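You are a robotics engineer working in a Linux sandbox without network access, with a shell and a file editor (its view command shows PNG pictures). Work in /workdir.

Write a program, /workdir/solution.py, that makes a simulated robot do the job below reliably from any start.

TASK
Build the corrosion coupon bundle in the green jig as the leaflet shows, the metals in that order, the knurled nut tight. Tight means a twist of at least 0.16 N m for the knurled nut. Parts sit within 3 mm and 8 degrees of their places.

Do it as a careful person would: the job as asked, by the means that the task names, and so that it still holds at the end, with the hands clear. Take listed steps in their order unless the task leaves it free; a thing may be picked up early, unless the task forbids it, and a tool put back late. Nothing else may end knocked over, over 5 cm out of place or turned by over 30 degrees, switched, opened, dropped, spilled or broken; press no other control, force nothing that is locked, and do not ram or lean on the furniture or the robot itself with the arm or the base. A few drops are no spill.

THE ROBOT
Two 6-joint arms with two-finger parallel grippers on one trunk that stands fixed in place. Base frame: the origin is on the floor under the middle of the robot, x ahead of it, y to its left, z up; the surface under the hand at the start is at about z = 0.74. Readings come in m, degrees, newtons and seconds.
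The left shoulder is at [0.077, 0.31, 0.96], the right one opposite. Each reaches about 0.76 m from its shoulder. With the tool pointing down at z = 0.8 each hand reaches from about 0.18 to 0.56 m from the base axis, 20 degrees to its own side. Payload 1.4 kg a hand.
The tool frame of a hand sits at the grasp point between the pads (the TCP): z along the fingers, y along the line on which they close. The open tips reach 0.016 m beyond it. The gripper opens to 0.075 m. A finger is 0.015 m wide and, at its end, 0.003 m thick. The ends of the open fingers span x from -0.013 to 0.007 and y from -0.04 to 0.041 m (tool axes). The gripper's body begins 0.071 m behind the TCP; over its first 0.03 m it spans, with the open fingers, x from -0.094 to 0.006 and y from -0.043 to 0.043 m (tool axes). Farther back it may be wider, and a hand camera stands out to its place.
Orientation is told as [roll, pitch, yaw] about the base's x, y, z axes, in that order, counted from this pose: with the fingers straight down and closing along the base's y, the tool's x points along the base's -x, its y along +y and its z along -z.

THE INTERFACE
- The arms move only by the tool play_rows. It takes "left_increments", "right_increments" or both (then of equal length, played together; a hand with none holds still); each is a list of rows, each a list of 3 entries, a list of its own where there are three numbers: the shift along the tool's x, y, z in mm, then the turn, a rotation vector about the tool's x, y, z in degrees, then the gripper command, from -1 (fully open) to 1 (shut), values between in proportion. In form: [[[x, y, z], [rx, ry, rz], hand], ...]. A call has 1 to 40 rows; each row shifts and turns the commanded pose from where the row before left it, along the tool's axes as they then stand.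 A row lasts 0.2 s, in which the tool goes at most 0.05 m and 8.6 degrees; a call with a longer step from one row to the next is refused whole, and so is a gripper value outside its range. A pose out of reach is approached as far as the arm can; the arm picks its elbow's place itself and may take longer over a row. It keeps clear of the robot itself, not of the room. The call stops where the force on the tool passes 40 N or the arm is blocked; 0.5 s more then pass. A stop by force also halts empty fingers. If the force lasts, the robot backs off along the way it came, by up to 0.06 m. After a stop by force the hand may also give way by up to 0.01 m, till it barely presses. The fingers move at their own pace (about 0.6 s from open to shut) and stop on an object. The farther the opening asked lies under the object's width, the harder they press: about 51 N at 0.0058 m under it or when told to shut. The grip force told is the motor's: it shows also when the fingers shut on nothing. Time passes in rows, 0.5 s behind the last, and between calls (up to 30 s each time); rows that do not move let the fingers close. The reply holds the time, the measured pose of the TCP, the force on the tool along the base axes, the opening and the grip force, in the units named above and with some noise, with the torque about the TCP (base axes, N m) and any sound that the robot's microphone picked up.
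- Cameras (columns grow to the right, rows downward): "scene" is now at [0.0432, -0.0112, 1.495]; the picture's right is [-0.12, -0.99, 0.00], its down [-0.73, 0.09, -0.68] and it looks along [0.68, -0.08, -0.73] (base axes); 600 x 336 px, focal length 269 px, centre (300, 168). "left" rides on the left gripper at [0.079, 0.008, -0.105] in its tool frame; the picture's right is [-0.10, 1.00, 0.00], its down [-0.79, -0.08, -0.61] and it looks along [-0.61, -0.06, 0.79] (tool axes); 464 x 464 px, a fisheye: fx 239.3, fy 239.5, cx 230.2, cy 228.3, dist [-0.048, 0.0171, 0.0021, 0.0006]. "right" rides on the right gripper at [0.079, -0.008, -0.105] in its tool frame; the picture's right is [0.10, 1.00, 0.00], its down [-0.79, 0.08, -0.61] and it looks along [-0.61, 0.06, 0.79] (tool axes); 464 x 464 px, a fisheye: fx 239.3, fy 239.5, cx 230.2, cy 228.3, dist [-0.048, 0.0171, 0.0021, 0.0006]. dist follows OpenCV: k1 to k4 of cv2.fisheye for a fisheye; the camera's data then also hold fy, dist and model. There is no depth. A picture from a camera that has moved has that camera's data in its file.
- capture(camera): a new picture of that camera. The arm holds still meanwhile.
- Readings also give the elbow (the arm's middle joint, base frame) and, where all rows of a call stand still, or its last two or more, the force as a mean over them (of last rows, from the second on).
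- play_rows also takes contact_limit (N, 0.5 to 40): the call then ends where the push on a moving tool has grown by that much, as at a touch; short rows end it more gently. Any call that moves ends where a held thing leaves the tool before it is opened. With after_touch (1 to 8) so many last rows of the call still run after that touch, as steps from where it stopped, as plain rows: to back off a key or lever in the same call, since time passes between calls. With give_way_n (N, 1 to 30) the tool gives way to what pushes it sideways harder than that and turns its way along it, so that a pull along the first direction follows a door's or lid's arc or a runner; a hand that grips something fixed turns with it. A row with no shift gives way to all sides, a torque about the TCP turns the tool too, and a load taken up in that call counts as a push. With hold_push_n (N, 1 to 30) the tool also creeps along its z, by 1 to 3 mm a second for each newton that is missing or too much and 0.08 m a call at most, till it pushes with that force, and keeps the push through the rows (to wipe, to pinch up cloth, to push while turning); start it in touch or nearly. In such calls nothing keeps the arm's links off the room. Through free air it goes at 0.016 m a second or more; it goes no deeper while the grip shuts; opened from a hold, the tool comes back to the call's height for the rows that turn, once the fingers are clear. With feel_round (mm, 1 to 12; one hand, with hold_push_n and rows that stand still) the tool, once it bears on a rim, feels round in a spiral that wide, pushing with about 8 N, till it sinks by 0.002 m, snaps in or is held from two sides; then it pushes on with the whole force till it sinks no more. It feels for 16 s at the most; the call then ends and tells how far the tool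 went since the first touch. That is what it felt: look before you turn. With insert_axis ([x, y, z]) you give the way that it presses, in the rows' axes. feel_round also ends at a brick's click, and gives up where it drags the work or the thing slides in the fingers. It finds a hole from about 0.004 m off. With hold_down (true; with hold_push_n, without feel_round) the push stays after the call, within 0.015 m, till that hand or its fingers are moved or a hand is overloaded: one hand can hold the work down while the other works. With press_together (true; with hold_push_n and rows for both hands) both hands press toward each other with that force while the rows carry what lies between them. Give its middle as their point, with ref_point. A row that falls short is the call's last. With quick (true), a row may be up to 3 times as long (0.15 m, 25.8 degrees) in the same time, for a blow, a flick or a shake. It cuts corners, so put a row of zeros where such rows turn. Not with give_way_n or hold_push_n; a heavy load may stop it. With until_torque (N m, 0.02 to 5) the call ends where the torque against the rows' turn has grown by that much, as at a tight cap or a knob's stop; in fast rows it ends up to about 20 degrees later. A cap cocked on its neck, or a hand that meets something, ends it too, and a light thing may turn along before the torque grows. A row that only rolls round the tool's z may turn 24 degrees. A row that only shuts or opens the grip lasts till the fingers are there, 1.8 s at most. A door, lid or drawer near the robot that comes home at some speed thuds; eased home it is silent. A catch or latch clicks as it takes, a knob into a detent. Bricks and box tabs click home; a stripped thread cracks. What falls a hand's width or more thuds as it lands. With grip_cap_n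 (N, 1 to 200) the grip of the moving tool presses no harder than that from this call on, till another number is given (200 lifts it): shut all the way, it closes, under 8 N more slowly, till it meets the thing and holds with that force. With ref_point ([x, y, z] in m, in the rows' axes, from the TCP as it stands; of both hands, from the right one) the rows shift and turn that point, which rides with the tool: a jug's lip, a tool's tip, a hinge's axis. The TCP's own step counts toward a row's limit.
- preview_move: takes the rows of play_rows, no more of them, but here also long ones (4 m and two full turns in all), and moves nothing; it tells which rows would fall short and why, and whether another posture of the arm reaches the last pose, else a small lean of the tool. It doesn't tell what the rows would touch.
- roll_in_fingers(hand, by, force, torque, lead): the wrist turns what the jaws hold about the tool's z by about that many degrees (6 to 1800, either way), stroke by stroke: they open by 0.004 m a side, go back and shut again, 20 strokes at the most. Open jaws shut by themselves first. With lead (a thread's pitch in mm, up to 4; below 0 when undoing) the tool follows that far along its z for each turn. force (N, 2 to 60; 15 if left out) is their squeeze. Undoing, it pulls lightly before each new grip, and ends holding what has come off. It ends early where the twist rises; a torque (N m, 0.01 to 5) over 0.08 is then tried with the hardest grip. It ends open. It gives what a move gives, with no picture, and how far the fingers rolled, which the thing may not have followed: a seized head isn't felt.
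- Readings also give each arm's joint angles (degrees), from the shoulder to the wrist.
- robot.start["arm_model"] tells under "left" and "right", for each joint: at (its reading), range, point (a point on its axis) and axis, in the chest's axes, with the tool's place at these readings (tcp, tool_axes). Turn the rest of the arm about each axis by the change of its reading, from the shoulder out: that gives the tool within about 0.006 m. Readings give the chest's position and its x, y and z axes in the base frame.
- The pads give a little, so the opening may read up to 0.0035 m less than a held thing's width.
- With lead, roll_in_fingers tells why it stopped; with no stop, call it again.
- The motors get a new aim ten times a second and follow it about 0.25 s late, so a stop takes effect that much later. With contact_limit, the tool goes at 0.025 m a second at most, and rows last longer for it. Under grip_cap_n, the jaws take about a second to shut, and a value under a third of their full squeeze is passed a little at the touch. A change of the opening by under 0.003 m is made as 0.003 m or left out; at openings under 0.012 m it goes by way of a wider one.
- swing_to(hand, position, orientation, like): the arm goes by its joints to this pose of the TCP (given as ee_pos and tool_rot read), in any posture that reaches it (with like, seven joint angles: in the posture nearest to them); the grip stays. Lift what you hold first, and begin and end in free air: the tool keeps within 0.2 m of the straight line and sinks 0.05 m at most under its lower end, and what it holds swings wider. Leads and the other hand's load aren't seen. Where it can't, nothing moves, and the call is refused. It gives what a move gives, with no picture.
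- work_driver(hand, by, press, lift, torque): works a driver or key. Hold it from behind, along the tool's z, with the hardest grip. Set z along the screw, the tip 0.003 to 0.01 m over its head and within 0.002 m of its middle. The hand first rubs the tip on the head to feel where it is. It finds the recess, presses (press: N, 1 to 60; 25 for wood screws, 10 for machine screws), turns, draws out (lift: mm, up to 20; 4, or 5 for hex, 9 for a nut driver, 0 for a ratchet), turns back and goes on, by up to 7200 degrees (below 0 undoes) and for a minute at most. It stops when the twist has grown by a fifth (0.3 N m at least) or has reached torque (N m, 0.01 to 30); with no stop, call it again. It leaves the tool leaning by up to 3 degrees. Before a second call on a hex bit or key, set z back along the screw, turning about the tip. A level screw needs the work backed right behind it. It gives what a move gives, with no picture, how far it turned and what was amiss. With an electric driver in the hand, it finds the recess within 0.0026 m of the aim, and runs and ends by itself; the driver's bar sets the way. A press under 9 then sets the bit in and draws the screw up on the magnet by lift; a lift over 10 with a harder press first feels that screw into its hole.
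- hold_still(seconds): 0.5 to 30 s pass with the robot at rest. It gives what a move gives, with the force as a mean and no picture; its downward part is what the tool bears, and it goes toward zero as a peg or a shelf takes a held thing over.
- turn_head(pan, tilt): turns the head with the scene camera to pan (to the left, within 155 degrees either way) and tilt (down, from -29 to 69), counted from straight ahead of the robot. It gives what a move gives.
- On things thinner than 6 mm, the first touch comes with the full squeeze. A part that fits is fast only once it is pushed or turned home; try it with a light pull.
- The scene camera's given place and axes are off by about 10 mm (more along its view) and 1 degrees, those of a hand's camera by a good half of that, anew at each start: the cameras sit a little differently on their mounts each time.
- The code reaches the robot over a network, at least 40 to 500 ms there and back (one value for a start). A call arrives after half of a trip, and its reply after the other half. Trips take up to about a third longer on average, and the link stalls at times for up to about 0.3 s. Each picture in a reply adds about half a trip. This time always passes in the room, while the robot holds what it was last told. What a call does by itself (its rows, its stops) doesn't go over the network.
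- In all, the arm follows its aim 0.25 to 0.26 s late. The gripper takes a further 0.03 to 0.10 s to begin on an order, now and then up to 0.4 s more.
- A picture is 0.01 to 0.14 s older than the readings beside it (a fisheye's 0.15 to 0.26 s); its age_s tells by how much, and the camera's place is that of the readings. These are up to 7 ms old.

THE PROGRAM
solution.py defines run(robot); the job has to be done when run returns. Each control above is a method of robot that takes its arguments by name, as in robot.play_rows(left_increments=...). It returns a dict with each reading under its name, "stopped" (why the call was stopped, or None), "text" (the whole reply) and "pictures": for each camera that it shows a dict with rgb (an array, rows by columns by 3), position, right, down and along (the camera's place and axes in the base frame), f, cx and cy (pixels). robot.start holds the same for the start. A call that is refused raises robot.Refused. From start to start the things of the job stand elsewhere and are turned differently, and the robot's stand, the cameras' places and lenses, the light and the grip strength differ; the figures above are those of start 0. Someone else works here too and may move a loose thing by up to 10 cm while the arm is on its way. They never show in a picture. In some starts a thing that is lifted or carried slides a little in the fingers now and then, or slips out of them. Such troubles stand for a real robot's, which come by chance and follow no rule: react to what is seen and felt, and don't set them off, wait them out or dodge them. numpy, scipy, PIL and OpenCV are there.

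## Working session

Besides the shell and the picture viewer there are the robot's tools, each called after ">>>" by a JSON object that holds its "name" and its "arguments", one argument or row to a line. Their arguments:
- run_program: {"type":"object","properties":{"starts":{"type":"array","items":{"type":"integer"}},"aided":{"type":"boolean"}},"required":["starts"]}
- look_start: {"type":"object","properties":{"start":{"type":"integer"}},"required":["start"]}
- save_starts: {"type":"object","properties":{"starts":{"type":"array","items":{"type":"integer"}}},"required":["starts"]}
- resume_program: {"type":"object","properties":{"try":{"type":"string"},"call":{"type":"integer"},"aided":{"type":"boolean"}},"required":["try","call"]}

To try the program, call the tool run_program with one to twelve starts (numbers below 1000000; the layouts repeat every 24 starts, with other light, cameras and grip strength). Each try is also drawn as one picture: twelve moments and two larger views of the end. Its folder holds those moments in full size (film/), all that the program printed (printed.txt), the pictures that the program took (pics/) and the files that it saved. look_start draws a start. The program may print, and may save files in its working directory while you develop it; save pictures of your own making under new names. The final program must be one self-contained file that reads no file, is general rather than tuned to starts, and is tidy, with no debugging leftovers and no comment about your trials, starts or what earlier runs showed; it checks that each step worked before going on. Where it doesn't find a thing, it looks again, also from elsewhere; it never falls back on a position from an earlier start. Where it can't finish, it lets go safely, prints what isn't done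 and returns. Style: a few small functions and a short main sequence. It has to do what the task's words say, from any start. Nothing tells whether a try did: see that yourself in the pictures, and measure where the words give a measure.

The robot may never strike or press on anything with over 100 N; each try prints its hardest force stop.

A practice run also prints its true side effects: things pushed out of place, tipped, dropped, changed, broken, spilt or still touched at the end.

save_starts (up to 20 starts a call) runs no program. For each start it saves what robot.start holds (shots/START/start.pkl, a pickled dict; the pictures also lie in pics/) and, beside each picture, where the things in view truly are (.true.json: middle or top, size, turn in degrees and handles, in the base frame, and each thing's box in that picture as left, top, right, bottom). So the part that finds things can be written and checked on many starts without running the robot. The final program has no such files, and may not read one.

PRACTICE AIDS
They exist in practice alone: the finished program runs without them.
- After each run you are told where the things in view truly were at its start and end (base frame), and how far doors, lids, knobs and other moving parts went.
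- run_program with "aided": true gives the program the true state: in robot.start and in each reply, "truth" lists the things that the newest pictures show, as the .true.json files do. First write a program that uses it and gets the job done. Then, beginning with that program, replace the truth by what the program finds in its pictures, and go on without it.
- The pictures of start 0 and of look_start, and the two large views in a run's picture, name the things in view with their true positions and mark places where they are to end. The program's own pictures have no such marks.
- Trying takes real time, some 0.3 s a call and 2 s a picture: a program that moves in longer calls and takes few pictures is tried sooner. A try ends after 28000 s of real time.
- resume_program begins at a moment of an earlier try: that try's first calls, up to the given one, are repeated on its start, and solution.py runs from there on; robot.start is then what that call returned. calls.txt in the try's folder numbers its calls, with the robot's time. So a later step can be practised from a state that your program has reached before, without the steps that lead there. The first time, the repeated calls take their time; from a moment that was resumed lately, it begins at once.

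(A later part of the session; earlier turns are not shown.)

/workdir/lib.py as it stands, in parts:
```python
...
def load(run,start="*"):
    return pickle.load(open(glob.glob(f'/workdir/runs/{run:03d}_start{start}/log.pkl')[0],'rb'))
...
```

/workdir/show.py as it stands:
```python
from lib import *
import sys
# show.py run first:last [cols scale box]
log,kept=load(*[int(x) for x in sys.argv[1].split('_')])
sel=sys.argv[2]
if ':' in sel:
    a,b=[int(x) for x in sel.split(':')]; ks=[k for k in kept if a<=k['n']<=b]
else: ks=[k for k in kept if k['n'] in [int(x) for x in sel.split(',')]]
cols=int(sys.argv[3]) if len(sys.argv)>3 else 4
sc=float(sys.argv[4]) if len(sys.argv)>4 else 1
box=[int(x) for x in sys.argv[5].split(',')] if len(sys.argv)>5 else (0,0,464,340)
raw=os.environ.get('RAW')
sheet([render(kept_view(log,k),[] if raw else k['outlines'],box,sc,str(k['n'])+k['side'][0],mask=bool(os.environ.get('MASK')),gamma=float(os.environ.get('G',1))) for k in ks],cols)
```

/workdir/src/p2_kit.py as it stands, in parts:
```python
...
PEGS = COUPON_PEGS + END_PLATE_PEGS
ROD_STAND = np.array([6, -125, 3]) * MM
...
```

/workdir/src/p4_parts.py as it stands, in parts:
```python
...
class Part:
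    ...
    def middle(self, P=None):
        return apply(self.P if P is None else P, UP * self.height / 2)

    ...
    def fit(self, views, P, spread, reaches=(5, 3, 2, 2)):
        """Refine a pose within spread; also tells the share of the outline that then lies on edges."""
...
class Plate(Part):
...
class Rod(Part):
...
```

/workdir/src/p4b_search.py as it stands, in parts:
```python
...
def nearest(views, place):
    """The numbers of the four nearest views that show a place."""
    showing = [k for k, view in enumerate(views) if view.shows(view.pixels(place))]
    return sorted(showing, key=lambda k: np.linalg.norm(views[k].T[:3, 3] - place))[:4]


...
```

View /workdir/v/a.png

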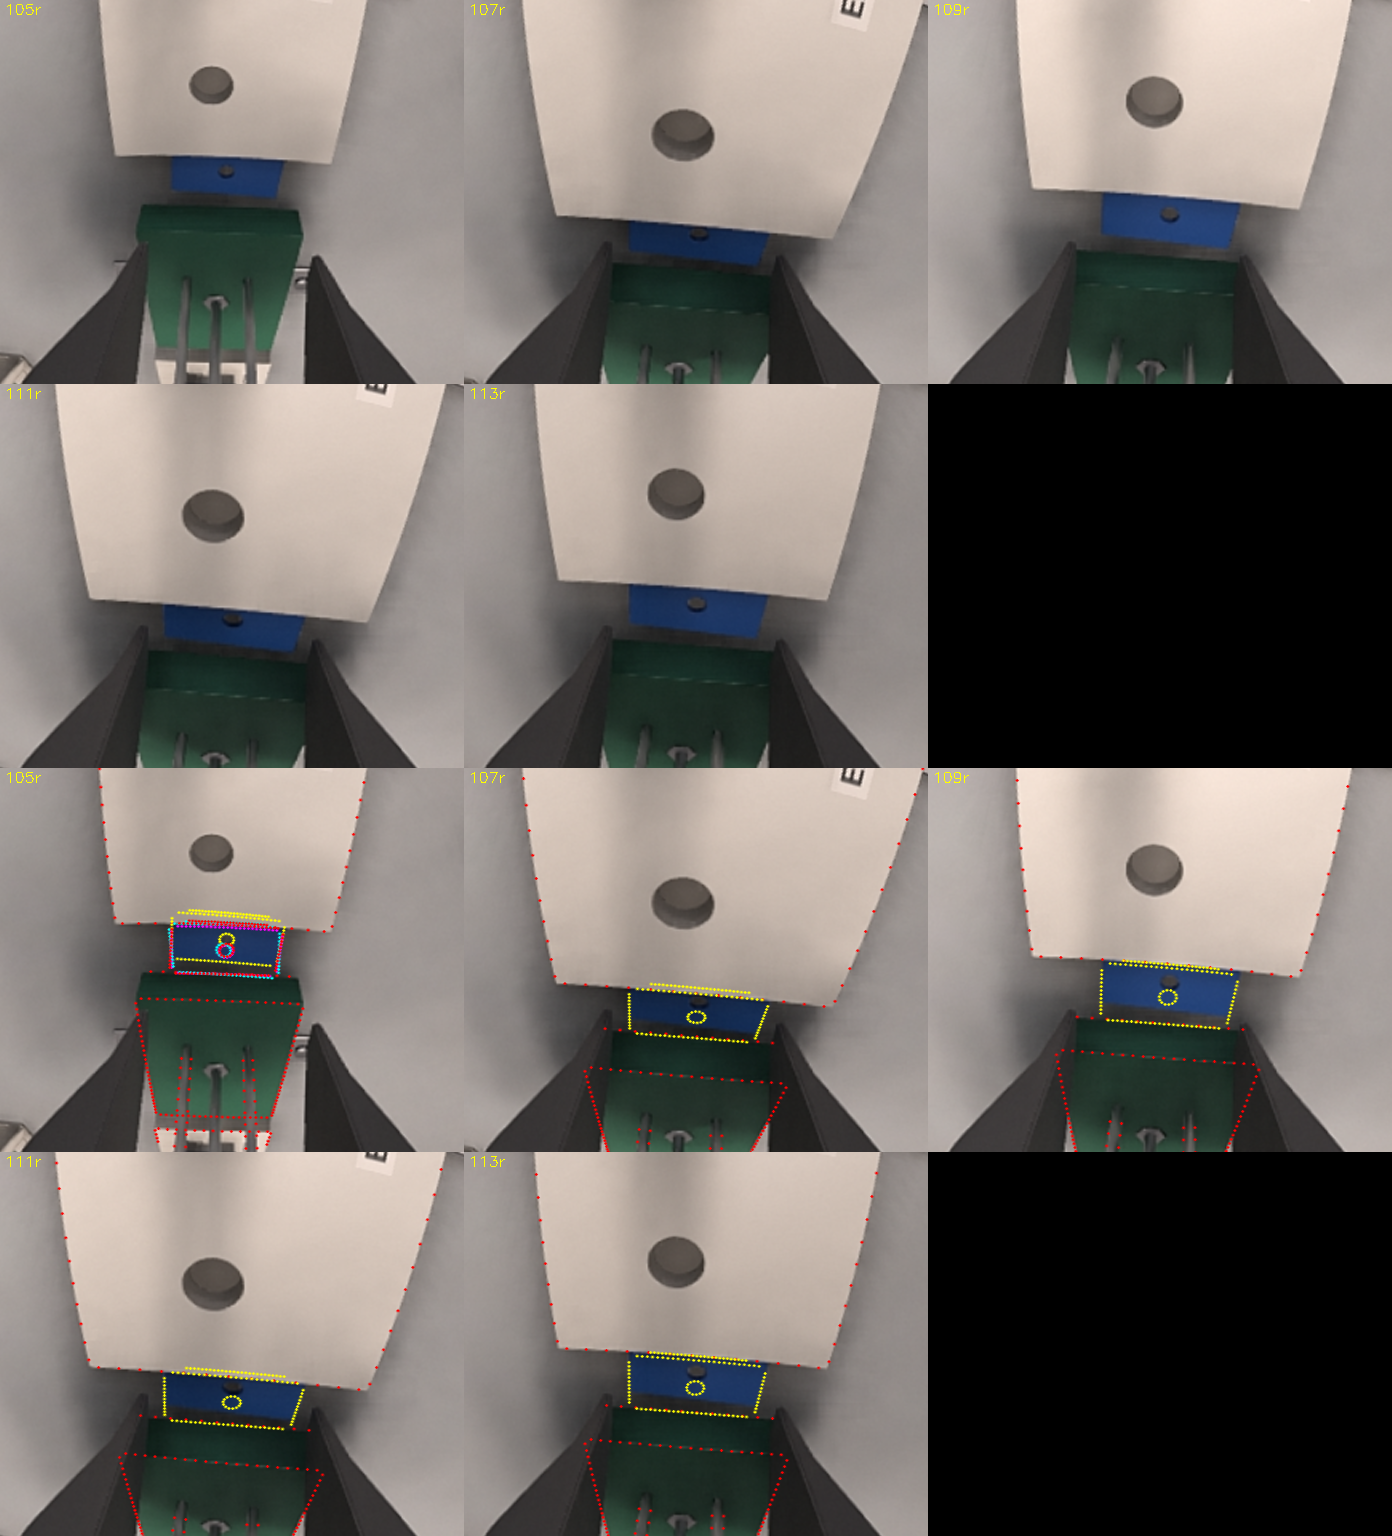

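```bash
cd /workdir && export OMP_NUM_THREADS=1 && awk -F'[][]' '$2>=286 && $2<=296 || $2>=327 && $2<=335 || $2>=366 && $2<=385' runs/022_start61/notes.txt | grep -v SEARCH| cut -c1-200; python - <<'E'
from lib import *
log=load(22,61)[0]
for n in list(range(328,336))+list(range(288,296)):
    name,k,r=log[n]
    if name=='play_rows': print(n,len(k['right_increments']),r['right_ee_pos'],r['right_tool_rot'],r['right_contact_force'],r['right_moment'],r['right_joint angles'],r['right_width'])
E
python show.py 22_61 287:296 3 1.2 40,40,420,340; cp v/a.png v/b.png; python show.py 22_61 328:333 3 1.2 40,40,420,340; python -c "
import cv2,numpy as np
cv2.imwrite('v/a.png',np.vstack([cv2.imread('v/b.png'),cv2.imread('v/a.png')]))"
```

```text
[286] locate 0 0.88 [-0.3 -0.5 -0.5  1.9 -2.6 -0.5] [1.9 2.  2.1] [0.5 0.2 0.7]
[286] STILL 0.53
[286] fit tie rod 0.43 [ -1.3  -1.4   0.1  28.1 -18.7   8.4]
[286] fit tie rod 0.55 [  2.4  -0.7  -0.1 -23.2  -6.4   7.7]
[286] fit tie rod 0.49 [  1.6   0.9  -0.3   9.8 -16.2  -9.1]
[286] fit tie rod 0.49 [  0.5   0.2  -0.2   0.2 -13.1   4.1]
[286] fit tie rod 0.52 [ -0.8   0.1  -0.1 -15.1   8.6  -3.4]
[286] fit tie rod 0.48 [  0.2   0.6  -0.1   9.6   0.7 -49.6]
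[286] fit tie rod 0.48 [ 0.3 -0.2 -0.1  5.3  5.8 -4.1]
[286] fit tie rod 0.52 [  0.2   0.4  -0.1 -10.5  13.1 -35. ]
[286] fit tie rod 0.51 [ -0.2  -0.1   0.  -12.7  -3.3  -2.4]
[286] fit tie rod 0.66 [  1.6   0.6  -0.   -0.3 -84.3 -48.9]
[286] fit tie rod 0.47 [ 0.9  0.2 -0.2  5.4 10.9 -5.8]
[286] fit tie rod 0.56 [  0.1   0.6  -0.1 -55.9  -3.5  -7.4]
[286] fit tie rod 0.41 [ 0.3 -1.  -0.2  8.  18.8 16.2]
[286] fit tie rod 0.42 [ -1.3   0.1  -0.  -10.2  26.1 -20.1]
[286] fit tie rod 0.4 [ -1.1  -1.1  -0.  -28.6 -17.2  34.3]
[286] fit tie rod 0.4 [  0.3   2.   -0.6 -42.9  -8.4 -20.4]
[286] fit tie rod 0.48 [  2.   -1.3  -0.1 -10.6 -20.1  27. ]
[286] fit tie rod 0.38 [  0.4  -2.4   0.6 -21.6  48.8   3.3]
[286] fit tie rod 0.48 [  0.3   0.3  -0.1  -7.8 -12.6 -32.1]
[286] fit tie rod 0.52 [  2.1   0.8  -0.2   0.1 -38.  -11.4]
[286] fit tie rod 0.43 [ 1.4 -1.4 -0.5 39.5 36.  -1.7]
[286] fit tie rod 0.41 [ -2.1   1.   -0.4  10.8  30.1 -17.9]
[286] fit tie rod 0.29 [  0.8  -0.9  -0.1   4.4 -33.3  30.5]
[286] fit tie rod 0.39 [  0.2  -1.6  -0.1 -17.4  13.7  13.9]
[286] fit tie rod 0.39 [ 0.4 -2.5  0.4 12.8 22.9 14.1]
[286] fit tie rod 0.37 [ -2.   -1.1   0.4  22.2  -7.1 -13. ]
[286] fit tie rod 0.44 [-0.7 -1.1 -0.2  4.5 22.2 14.1]
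[286] fit tie rod 0.35 [  2.1  -1.3   0.2  31.8 -27.9 -36.5]
[286] fit tie rod 0.43 [-1.5 -0.  -0.2 -9.3  0.4 27.1]
[286] fit tie rod 0.43 [ 1.4 -0.8 -0.3 48.2 36.8 -3.3]
[286] FOUND tie rod [ -47.3 -105.    16.7] axis [-94. -31. -11.] true-est tie r [-0.7 -0.   0.3] tilt 96
[286] FERRY tie rod [ -3.  -90.2  21.9] right 40 lean/yaw/end [45.  18.5  0. ] 6 False
[288] locate 0 0.91 [ 0.7 -1.2  1.2  1.8 -3.9  3.8] [6.3 5.6 6.4] [0.1 0.2 0.1]
[288] fit tie rod 0.66 [-0.4 -0.6  0.1  3.7  1.2  0. ]
[288] fit tie rod 0.65 [-0.1 -0.5  0.2  5.1 -0.2  0. ]
[288] fit tie rod 0.63 [ 0.2 -0.2  0.  -3.6  1.   0. ]
[288] fit tie rod 0.69 [-0.5  0.6 -0.4  8.1 12.3  0. ]
[290] locate 0 0.85 [ 0.8 -0.2  0.2  1.   2.2  0.5] [2.3 2.1 2.2] [0.2 0.2 0.1]
[290] fit tie rod 0.72 [ 0.8  0.6 -0.5 14.4 -8.1  0. ]
[290] hover [-0.4  0.5 -2.5 -3.3 19.4 13.1]
[292] gripped 4.4 3.2 [ -65.  -110.4    9.3] [ -0.9 -89.6  20.6]
[293] locate 0 0.9 [ 0.2 -0.4  0.3  0.2  0.4  4.8] [1.7 1.6 1.6] [0.2 0.2 0.1]
[295] BROKEN OFF stopped in row 4 (right hand): the held thing left the tool; the commanded pose is now the measured one [ -65.5 -111.4  134.9] [ 11.6   3.  135.4  -5.5  83.7  -5.4]
[295] LOST tie rod 0.0 [ -65.5 -111.4  134.9]
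[327] locate 0 0.86 [ 0.  -0.6 -0.8  2.9 -1.   1.8] [1.9 2.  2.2] [0.5 0.2 0.7]
[327] STILL 0.28
[327] fit tie rod 0.65 [  0.9  -1.1  -0.2   1.4  19.3 -11.9]
[327] fit tie rod 0.65 [  1.   -0.5  -0.2  31.2  74.6 -12.2]
[327] fit tie rod 0.6 [-1.9 -1.2 -0.1 10.2 19.2 26. ]
[327] fit tie rod 0.5 [ -1.8  -0.9   0.1 -53.2 -13.   27.8]
[327] fit tie rod 0.46 [  1.2   2.   -0.1   1.5 -32.6  -8.3]
[327] fit tie rod 0.45 [ 0.7 -0.3 -0.2 17.8  4.3 -7.1]
[327] fit tie rod 0.45 [-1.7 -1.6  0.1 42.2 -7.7 28.3]
[327] fit tie rod 0.44 [  1.8   1.3  -0.1   7.8 -28.7  -2.7]
[327] fit tie rod 0.4 [ -1.3   1.6   0.1   7.8   0.2 -13. ]
[327] fit tie rod 0.66 [  0.7  -1.   -0.1  27.8  49.  -12.8]
[327] fit tie rod 0.58 [ 0.4 -1.5 -0.2 -5.  31.5 -6.7]
[327] fit tie rod 0.44 [  0.8   0.7  -0.4  -4.   20.1 -30.5]
[327] fit tie rod 0.37 [ 0.  -2.3 -0.6 29.  27.7 10.6]
[327] fit tie rod 0.35 [  1.2   0.8  -0.2 -14.2 -14.9 -25.4]
[327] fit tie rod 0.4 [  1.4  -0.7  -0.4  32.1  10.7 -13.4]
[327] fit tie rod 0.4 [-1.8  0.  -0.3 22.4 -4.  37. ]
[327] fit tie rod 0.45 [  1.2  -0.7  -0.6  28.4  10.4 -13.6]
[327] fit tie rod 0.4 [  0.4   0.2  -0.2   0.    4.1 -24.6]
[327] fit tie rod 0.45 [  0.4  -1.4  -0.2 -20.8  -7.2  13.2]
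[327] fit tie rod 0.31 [  1.    0.2   0.3  -7.2 -29.2  76.5]
[327] fit tie rod 0.42 [  0.   -0.3   0.2 -22.   -0.9  17.7]
[327] fit tie rod 0.19 [  0.1   0.7  -0.4  11.9 -29.7   0. ]
[327] fit tie rod 0.25 [  0.5   0.3  -0.    2.8 -41.2   0.1]
[327] fit tie rod 0.23 [ 0.3  0.6  0.4 -6.2  2.9  0.3]
[327] fit tie rod 0.5 [  1.   -1.8  -0.4 -19.8 -12.7 -17.4]
[327] fit tie rod 0.32 [ 0.5 -0.3 -0.1  2.2  7.8 -3.1]
[327] fit tie rod 0.31 [ -0.7  -2.2   0.2 -17.4  25.4  49.7]
[327] fit tie rod 0.6 [  0.   -2.9   0.1 -33.5 -19.3 -44.9]
[327] fit tie rod 0.4 [-0.6 -2.  -0.1 14.3 30.3  0.5]
[327] fit tie rod 0.4 [ 1.2 -1.2 -0.5 33.  26.1 -1.5]
[327] fit tie rod 0.41 [ 0.1 -0.1 -1.   3.  19.  -1.5]
[327] fit tie rod 0.45 [ 0.2 -1.4  0.5 -4.9 23.9 -1.5]
[327] fit tie rod 0.45 [-0.5  0.6 -0.5  6.2  6.7 -0.5]
[327] fit tie rod 0.37 [ -1.5   0.5  -0.4  -9.3  17.2 -19. ]
[327] fit tie rod 0.34 [  0.7   2.1  -0.9  15.   11.5 -41.1]
[327] fit tie rod 0.47 [  1.8   2.3   0.3   7.6 -35.4  17.7]
[327] fit tie rod 0.19 [ 0.2  0.6 -0.1 15.1 -1.2  0.6]
[327] fit tie rod 0.22 [  0.2   1.4   0.1  37.2 -18.6   0. ]
[327] fit tie rod 0.32 [ 0.4  1.  -0.8 24.7  1.2 -0.9]
[327] fit tie rod 0.45 [  0.5   0.3  -0.2   1.9 -18.6  -0.4]
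[327] fit tie rod 0.39 [ 0.9  0.7  0.6 -5.1 -0.3 -0.4]
[327] fit tie rod 0.5 [-0.2 -0.2 -0.3 -4.1 15.2 -1.7]
[327] FOUND tie rod [-62.2 -77.1   3.6] axis [-95. -32.  -5.] true-est tie r [ 0.2 -0.9  1.4] tilt 93
[327] FERRY tie rod [-17.7 -62.1   6.1] right 36 lean/yaw/end [42.  18.6  0. ] 6 True
[329] locate 0 0.9 [ 0.1 -0.4  0.1  0.5 -0.8 -0.7] [3.2 3.  3.2] [0.2 0.2 0.1]
[329] fit tie rod 0.76 [ 0.5  0.4 -0.1  9.  -5.9  0. ]
[329] fit tie rod 0.76 [-0.2  0.   0.1 11.7 -3.4  0. ]
[329] fit tie rod 0.78 [-0.4  0.2  0.1  7.5  1.6  0. ]
[329] fit tie rod 0.73 [-0.6  0.   0.1 12.  11.3  0. ]
[331] locate 0 0.87 [-0.1 -0.3 -0.1 -0.1  1.4  3.4] [2.4 2.2 2.3] [0.5 0.4 0.2]
[331] fit tie rod 0.7 [-0.3  0.1  0.1  0.7  8.4  0. ]
[331] hover [-1.5  1.3 -0.9  0.1  6.3 -5.4]
[333] BROKEN OFF stopped in row 1 (right hand): the force on the tool passed its limit at 51 N (the readings are from after the stop); the commanded pose is now the measured one [-82.8 -85.6  16.6] [ 
[333] gripped 10.8 -2.6 [-77.3 -83.9   1.7] [-16.8 -62.2   6.7]
[366] locate 0 0.85 [-0.  -0.7 -1.   2.9 -2.6  0.7] [1.9 2.  2.1] [0.5 0.2 0.7]
[366] STILL 0.44
[366] fit tie rod 0.6 [ 0.  -1.3 -0.  36.1 87.   4. ]
[366] fit tie rod 0.65 [  0.   -1.7  -0.  -27.    8.7  37.8]
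[366] fit tie rod 0.52 [  1.2   0.9  -0.2 -25.3  13.5 -25.7]
[366] fit tie rod 0.74 [  1.5  -1.4   0.1  11.4 -20.1   8.1]
[366] fit tie rod 0.65 [  0.7   0.2  -0.2 105.   66.1 -13.1]
[366] fit tie rod 0.65 [  0.2  -0.8   0.  -62.1   4.7 100.9]
[366] fit tie rod 0.31 [  0.5   0.7  -0.   -3.3 -38.5   0.6]
[366] fit tie rod 0.44 [ -0.4  -1.9   0.   33.  -26.3  40. ]
[366] fit tie rod 0.52 [  1.2   1.6  -0.   29.1  13.8 -14.8]
[366] fit tie rod 0.6 [  0.1   1.3  -0.3  -4.2  29.7 -45.2]
[366] fit tie rod 0.52 [ 0.6 -0.4 -0.2 20.4 13.8  6.8]
[366] fit tie rod 0.6 [-0.9 -1.2 -0.3 42.4 -1.5 36.5]
[366] fit tie rod 0.39 [  0.1   0.9  -0.2 -16.9  -2.8 -12.6]
[366] fit tie rod 0.42 [ 0.  -2.  -0.4 23.4 22.5 12.7]
[366] fit tie rod 0.45 [-0.3 -0.1 -0.  -3.   4.2 28.9]
[366] fit tie rod 0.25 [  1.8   0.3   0.2 -22.3 -61.6   0.7]
[366] fit tie rod 0.23 [-0.6  1.4 -0.1 10.2  8.8  0.2]
[366] fit tie rod 0.25 [ 1.2  0.7 -0.7 40.1 45.8  0.5]
[366] fit tie rod 0.58 [  0.9   0.2   1.1   5.8 -30.2  -1. ]
[366] fit tie rod 0.69 [ -0.4   0.7  -0.   18.8  14.8 -18.1]
[366] fit tie rod 0.58 [-0.1  0.5 -0.   5.9  2.4 -5.7]
[366] fit tie rod 0.4 [  0.9   0.9  -0.3 -14.4  -2.7  -5.7]
[366] fit tie rod 0.44 [-0.8 -1.  -0.1 -3.8  4.6  9.3]
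[366] fit tie rod 0.41 [  2.   -0.2   0.5 -41.7  -2.5  -4.4]
[366] fit tie rod 0.48 [  0.6  -1.4  -0.3 -12.7  -5.9  31. ]
[366] fit tie rod 0.44 [-0.1  2.5 -0.4 29.  -3.7  5.2]
[366] fit tie rod 0.58 [  0.1  -1.5  -0.1  -8.   17.  -12.8]
[366] fit tie rod 0.53 [ 1.4  0.5 -0.4 31.  -0.4 -1.7]
[366] fit tie rod 0.46 [  1.5   0.   -0.2  38.7 -19.1 -17.6]
[366] fit tie rod 0.24 [ 0.9  1.   1.   9.1 -9.6  0.6]
[366] fit tie rod 0.4 [  0.2  -0.4   0.1  10.5  -5.1 -16.5]
[366] fit tie rod 0.38 [  0.3   0.8   0.   38.9  28.7 -36.1]
[366] fit tie rod 0.37 [  0.3  -1.5  -0.  -15.8  25.1   4.9]
[366] fit tie rod 0.47 [  0.4   1.7  -0.5 -25.    6.    2.5]
[366] fit tie rod 0.48 [-0.7 -0.1 -0.2 -7.  -4.1 30.7]
[366] fit tie rod 0.47 [  1.9   0.8  -1.1  -7.1  38.3 -20.3]
[366] fit tie rod 0.51 [  0.6   0.7  -0.   -1.8 -27.4  10.2]
[366] fit tie rod 0.5 [ -0.5  -1.9  -0.2 -63.1  67.5 -11.2]
[366] fit tie rod 0.58 [  1.3   0.7  -0.3  44.1   9.7 134.7]
[366] FOUND tie rod [-54.9 -74.8   3. ] axis [-95. -30.  -5.] true-est tie r [-1.1 -1.2  2. ] tilt 93
[366] FERRY tie rod [-10.2 -60.5   5.5] right 37 lean/yaw/end [42.  17.8  0. ] 6 True
[368] locate 0 0.87 [-0.4  0.3  0.3 -1.  -0.1  2.9] [2.9 2.7 2.9] [0.2 0.2 0.2]
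[368] fit tie rod 0.6 [  1.    0.3   0.    1.4 -19.    0. ]
[368] fit tie rod 0.52 [-0.9  0.1  0.   0.1  4.2  0. ]
[368] fit tie rod 0.52 [-0.3 -0.8 -0.   9.6  0.1  0. ]
[368] fit tie rod 0.57 [  0.3  -0.9  -0.1  10.4 -11.8   0. ]
[370] locate 0 0.8 [ 0.5 -0.6 -0.3 -0.6  0.6 -2.9] [2.  1.8 1.9] [0.4 0.3 0.2]
[370] fit tie rod 0.74 [-0.1  0.9 -0.3  7.9  6.4  0. ]
[370] hover [ -6.6   0.5  -3.5  -4.9  25.8 -10.7]
[372] locate 0 0.8 [ 0.3  0.3  0.   0.3 -0.2 -1.6] [1.6 1.4 1.4] [0.4 0.3 0.2]
[372] fit tie rod 0.49 [-0.8 -0.8 -0.3 25.1 26.3 -0. ]
[372] hover [ -0.4   0.2   2.9  -9.5  21.6 -29.6]
[374] gripped 4.6 7.5 [-70.3 -81.6   0.7] [ -9.7 -60.4   6. ]
[375] locate 0 0.78 [ 0.7  1.1  0.4  0.1 -2.5  3.6] [1.8 1.7 1.6] [0.6 0.4 0.2]
[378] locate 0 0.85 [ 1.  -0.7  0.2 -8.8  4.9 -2.4] [5.2 4.5 5.4] [0.4 0.4 1.4]
[383] put down [-4.6  0.3  4.4 -3.1 18.9 -4.1] 5.2 [ -1.  -2. 100.]
[385] PLAN tie rod [-150.6   97.7    0. ] right 8 lean/yaw/end [ 6.  45.   0.5] 6 False
328 14 [0.4136, -0.1808, 0.8167] [0.4, -45.2, 19.7] [-0.1, -0.8, 2.4] [-0.02, 0.07, 0.04] [18.1, 13.1, 0.0, 143.1, -21.4, 88.5, -1.1] 0.0156
330 13 [0.4128, -0.179, 0.7782] [1.3, -47.5, 17.9] [-0.2, -0.2, 2.9] [-0.01, 0.04, 0.05] [18.5, 22.9, 0.0, 146.8, -37.3, 89.1, 0.4] 0.0156
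332 5 [0.4122, -0.1808, 0.7653] [1.3, -47.3, 17.7] [-15.8, -5.1, 27.3] [-0.15, 0.31, 0.03] [18.2, 26.3, 0.0, 147.0, -40.6, 89.1, 0.4] 0.0156
333 1 [0.4173, -0.1807, 0.7673] [0.9, -48.5, 17.6] [1.6, 1.5, -2.6] [-0.02, 0.01, -0.03] [18.2, 26.6, 0.0, 146.8, -41.9, 89.6, 0.4] 0.0108
334 1 [0.4168, -0.1816, 0.7671] [0.8, -48.4, 17.6] [1.3, 0.9, -2.1] [0.0, -0.08, -0.07] [18.2, 26.5, 0.0, 146.9, -41.8, 89.6, 0.3] 0.0158
335 1 [0.4168, -0.1815, 0.7671] [0.8, -48.4, 17.6] [1.1, 0.8, -2.0] [-0.01, -0.08, -0.01] [18.2, 26.5, 0.0, 146.9, -41.8, 89.6, 0.3] 0.0158
289 12 [0.4311, -0.2084, 0.7888] [0.7, -46.4, 19.5] [-0.4, -1.0, 2.0] [-0.03, 0.04, 0.05] [11.8, 21.2, 0.0, 143.1, -30.3, 83.7, -5.4] 0.0165
291 5 [0.4306, -0.2092, 0.7754] [0.7, -46.3, 19.3] [-0.3, -1.0, 2.0] [-0.03, 0.05, 0.03] [11.7, 24.4, 0.0, 143.4, -33.8, 83.7, -5.3] 0.0165
292 1 [0.4311, -0.2085, 0.7747] [0.6, -46.5, 19.5] [-1.6, -0.7, 3.2] [-0.04, 0.01, 0.06] [11.8, 24.7, 0.0, 143.4, -34.3, 83.9, -5.3] 0.0044
294 6 [0.4325, -0.2083, 0.7986] [0.5, -46.9, 19.6] [-0.1, 0.0, -4.8] [0.01, -0.05, 0.02] [11.8, 19.1, 0.0, 142.9, -28.6, 83.9, -5.3] 0.0044
295 28 [0.4363, -0.2083, 0.8849] [0.4, -47.4, 19.6] [-0.1, 0.1, -3.7] [0.02, -0.07, -0.05] [11.6, 3.0, 0.0, 135.4, -5.4, 83.6, -5.5] 0.0
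```

View /workdir/v/a.png

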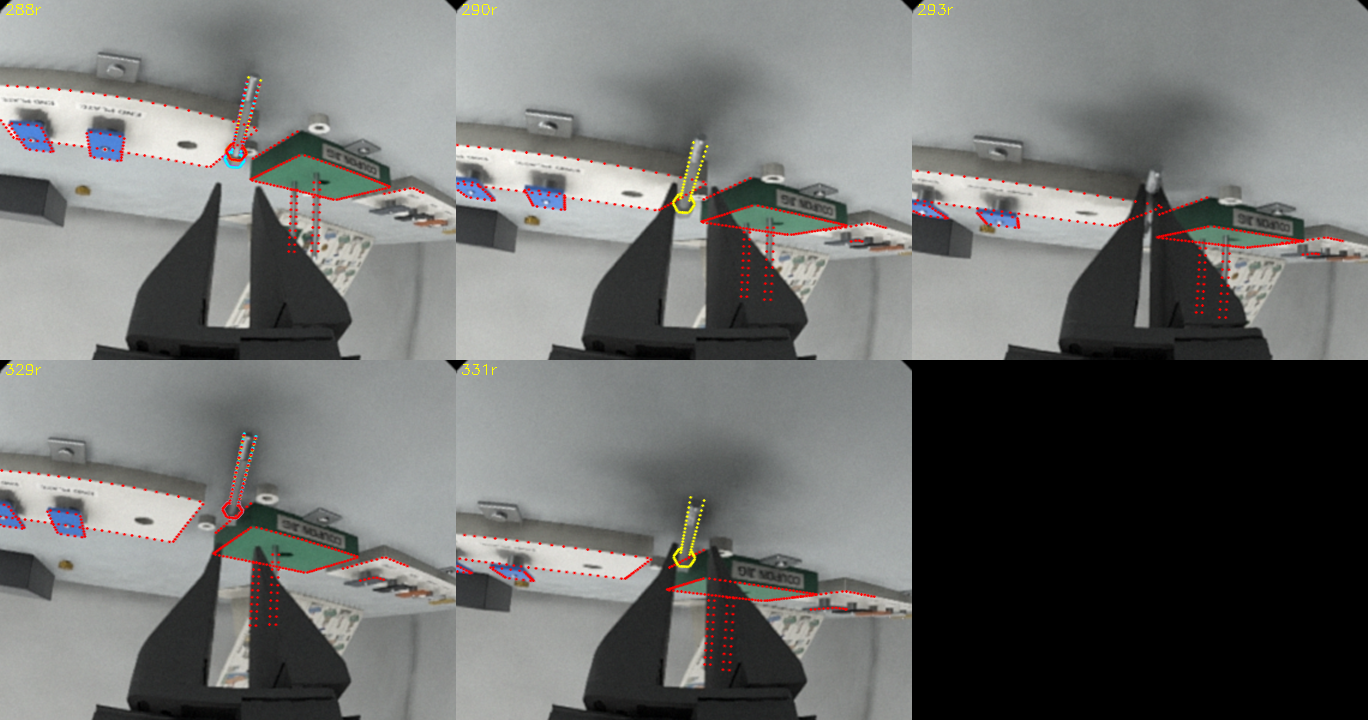

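```bash
cd /workdir && export OMP_NUM_THREADS=1 && cat > q1.py <<'E'
from lib import *
def first_views(d):
    out=[]
    for x in pickle.load(open(d+'/first_views.pkl','rb')):
        v=object.__new__(View); v.__dict__.update(x,rgb=x['rgb'].astype(np.float32)); out.append(v)
    return out
if __name__=='__main__':
  for s in (49,50,51,54,57,61):
    views=first_views(f'runs/022_start{s}')
    out=[]
    for part in [Rod(ROD_STAND)]+[Plate(p,np.pi/2,'p') for p in PEGS]:
        out.append(part.fit([views[k] for k in nearest(views, part.middle())], part.P, (1.5, 1.5, 1, 10, 10, 20), (3, 2, 2))[1])
    print(s,np.round(np.array(out)*100))
E
python q1.py; cat dc.py; cat de3.py; cat de2.py; RAW=1 python show.py 22_49 584:615 5 0.6 0,0,464,464
```

```text
49 [68. 81. 77. 80. 81. 85. 74. 76.]
50 [69. 71. 75. 77. 87. 87. 80. 76.]
51 [76. 80. 78. 79. 89. 89. 75. 78.]
54 [67. 73. 83. 76. 76. 77. 70. 76.]
57 [67. 70. 79. 84. 78. 83. 77. 78.]
61 [65. 73. 84. 77. 85. 77. 77. 76.]
from lib import *
import copy
cases=pickle.load(open('dropset.pkl','rb'))
_L={}
def data(s):
    if s not in _L:
        _L.clear(); log,kept=load(19,s); _L[s]=(log,{k['n']:k for k in kept})
    return _L[s]
def pairs(c,fresh=True):
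    log,K=data(c['s'])
    olds=list(c['refs'])+([n for d in cases if d['s']==c['s'] and d['n']<c['n'] for n in d['views']] if fresh else [])
    out=[]
    for n in c['views']:
        same=[m for m in olds if K[m]['side']==K[n]['side'] and np.abs(K[m]['q']-K[n]['q']).max()<4*DEG]
        if same: out.append((kept_view(log,K[n]),kept_view(log,K[same[-1]])))
    return out
from de2 import *
def one(s):
    log,K=data(s); i,c=[(i,c) for i,c in enumerate(cases) if c['s']==s][0]
    kit=Kit(); kit.loose=[Plate(p,np.pi/2,'x') for p in kit.pegs]
    part=make(c['name'],c['where']*MM); ps=pairs(c,False); t=time.time()
    P=stray_pose([p[0] for p in ps],[p[1] for p in ps],kit,part)
    return i,P,sorted(FOUND,key=lambda f:-f[0]*f[1]),time.time()-t
from multiprocessing import Pool
cv2.setNumThreads(1)
with Pool(2) as p: R=p.map(one,sorted({c['s'] for c in cases}),1)
ims=[]
for i,P,f,t in R:
    c=cases[i]; part=make(c['name'],(0,0,0)); tr=c['true']; tm=np.array(tr['centre'])-c['jig']
    print(i,[('%.2f %.2f e%d t%d y%d'%(g[0],g[1],np.linalg.norm(part.middle(g[3])-tm)/MM,np.degrees(np.arccos(g[3][2,2])),np.degrees(np.arctan2(g[3][1,2],g[3][0,2])))) for g in f[:4]],tr['tilt'],'%.0fs'%t)
    vs=[v for v,_ in pairs(c)]
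    for k in (nearest(vs,tm)*2)[:3]:
        v=vs[k]; u=v.pixels(tm); h=60; Q=f[0][3]
        ims.append(cv2.resize(render(v,[v.pixels(placed(Q,part.seen_from(v,Q))[::2,0])],(u[0]-h,u[1]-h,u[0]+h,u[1]+h),2,str(i)),(240,240)))
sheet(ims,6)
from dc import *
import sys,time
def make(n,place): return (Rod if 'rod' in n else Spacer if n=='spacer' else Nut if 'nut' in n else Plate)(place,np.pi/2,n)
def one(s):
    out=[]; log,K=data(s); cs=[(i,c) for i,c in enumerate(cases) if c['s']==s]
    refs=[kept_view(log,K[n]) for n in cs[0][1]['refs']]
    kit=Kit(); kit.loose=[Plate(p,np.pi/2,'x') for p in kit.pegs]
    for i,c in cs:
        part=make(c['name'],c['origin']*MM); t=time.time()
        if isinstance(part,Plate): part.colour=part.shade([refs[k] for k in nearest(refs,part.middle())],part.P)
        kit.loose=[p for p in kit.loose if np.linalg.norm(p.P[:3,3]-part.P[:3,3])>0.008]
        part.P[:3,3]=c['where']*MM
        ps=pairs(c,False)
        P=stray_pose([p[0] for p in ps],[p[1] for p in ps],kit,part)
        out.append((i,P,sorted(FOUND,key=lambda f:-f[0]*f[1]),time.time()-t))
        if P is not None: part.P=P; kit.loose.append(part)
    return out
if __name__=='__main__':
    from multiprocessing import Pool
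    cv2.setNumThreads(1)
    with Pool(2) as p: R=sum(p.map(one,sorted({c['s'] for c in cases}),1),[])
    pickle.dump(R,open('/tmp/R.pkl','wb'))
    ims=[]
    for i,P,f,t in R:
        c=cases[i]; part=make(c['name'],(0,0,0)); tr=c['true']
        if not f: print(i,c['s'],c['name'],'NONE',tr and (np.array(tr['centre'])-c['jig'])/MM); continue
        sc,share,n,Q,like=f[0]; mid=part.middle(Q)
        other=[g for g in f if np.linalg.norm(part.middle(g[3])-mid)>0.012][:1]
        print(i,c['s'],c['name'][:6],'-' if P is None else '','%.2f %.2f %.2f n%d'%(sc,share,like,n),np.round(mid/MM),'t%.0f'%np.degrees(np.arccos(Q[2,2])),'| next',['%.2f %.2f %.2f'%(g[0],g[1],g[4]) for g in other],'| err',None if tr is None else (round(np.linalg.norm(np.array(tr['centre'])-c['jig']-mid)/MM),tr['tilt']),'%.0fs'%t)
        v=min([v for v,_ in pairs(c) if v.shows(v.pixels(mid))],key=lambda v:np.linalg.norm(v.T[:3,3]-mid))
        u=v.pixels(mid); h=60 if 'rod' in c['name'] else 40 if part.span>0.03 else 24
        ims.append(cv2.resize(render(v,[v.pixels(placed(Q,part.seen_from(v,Q))[::2,0])],(u[0]-h,u[1]-h,u[0]+h,u[1]+h),64/h,str(i)),(128,128)))
    sheet(ims,12)
```

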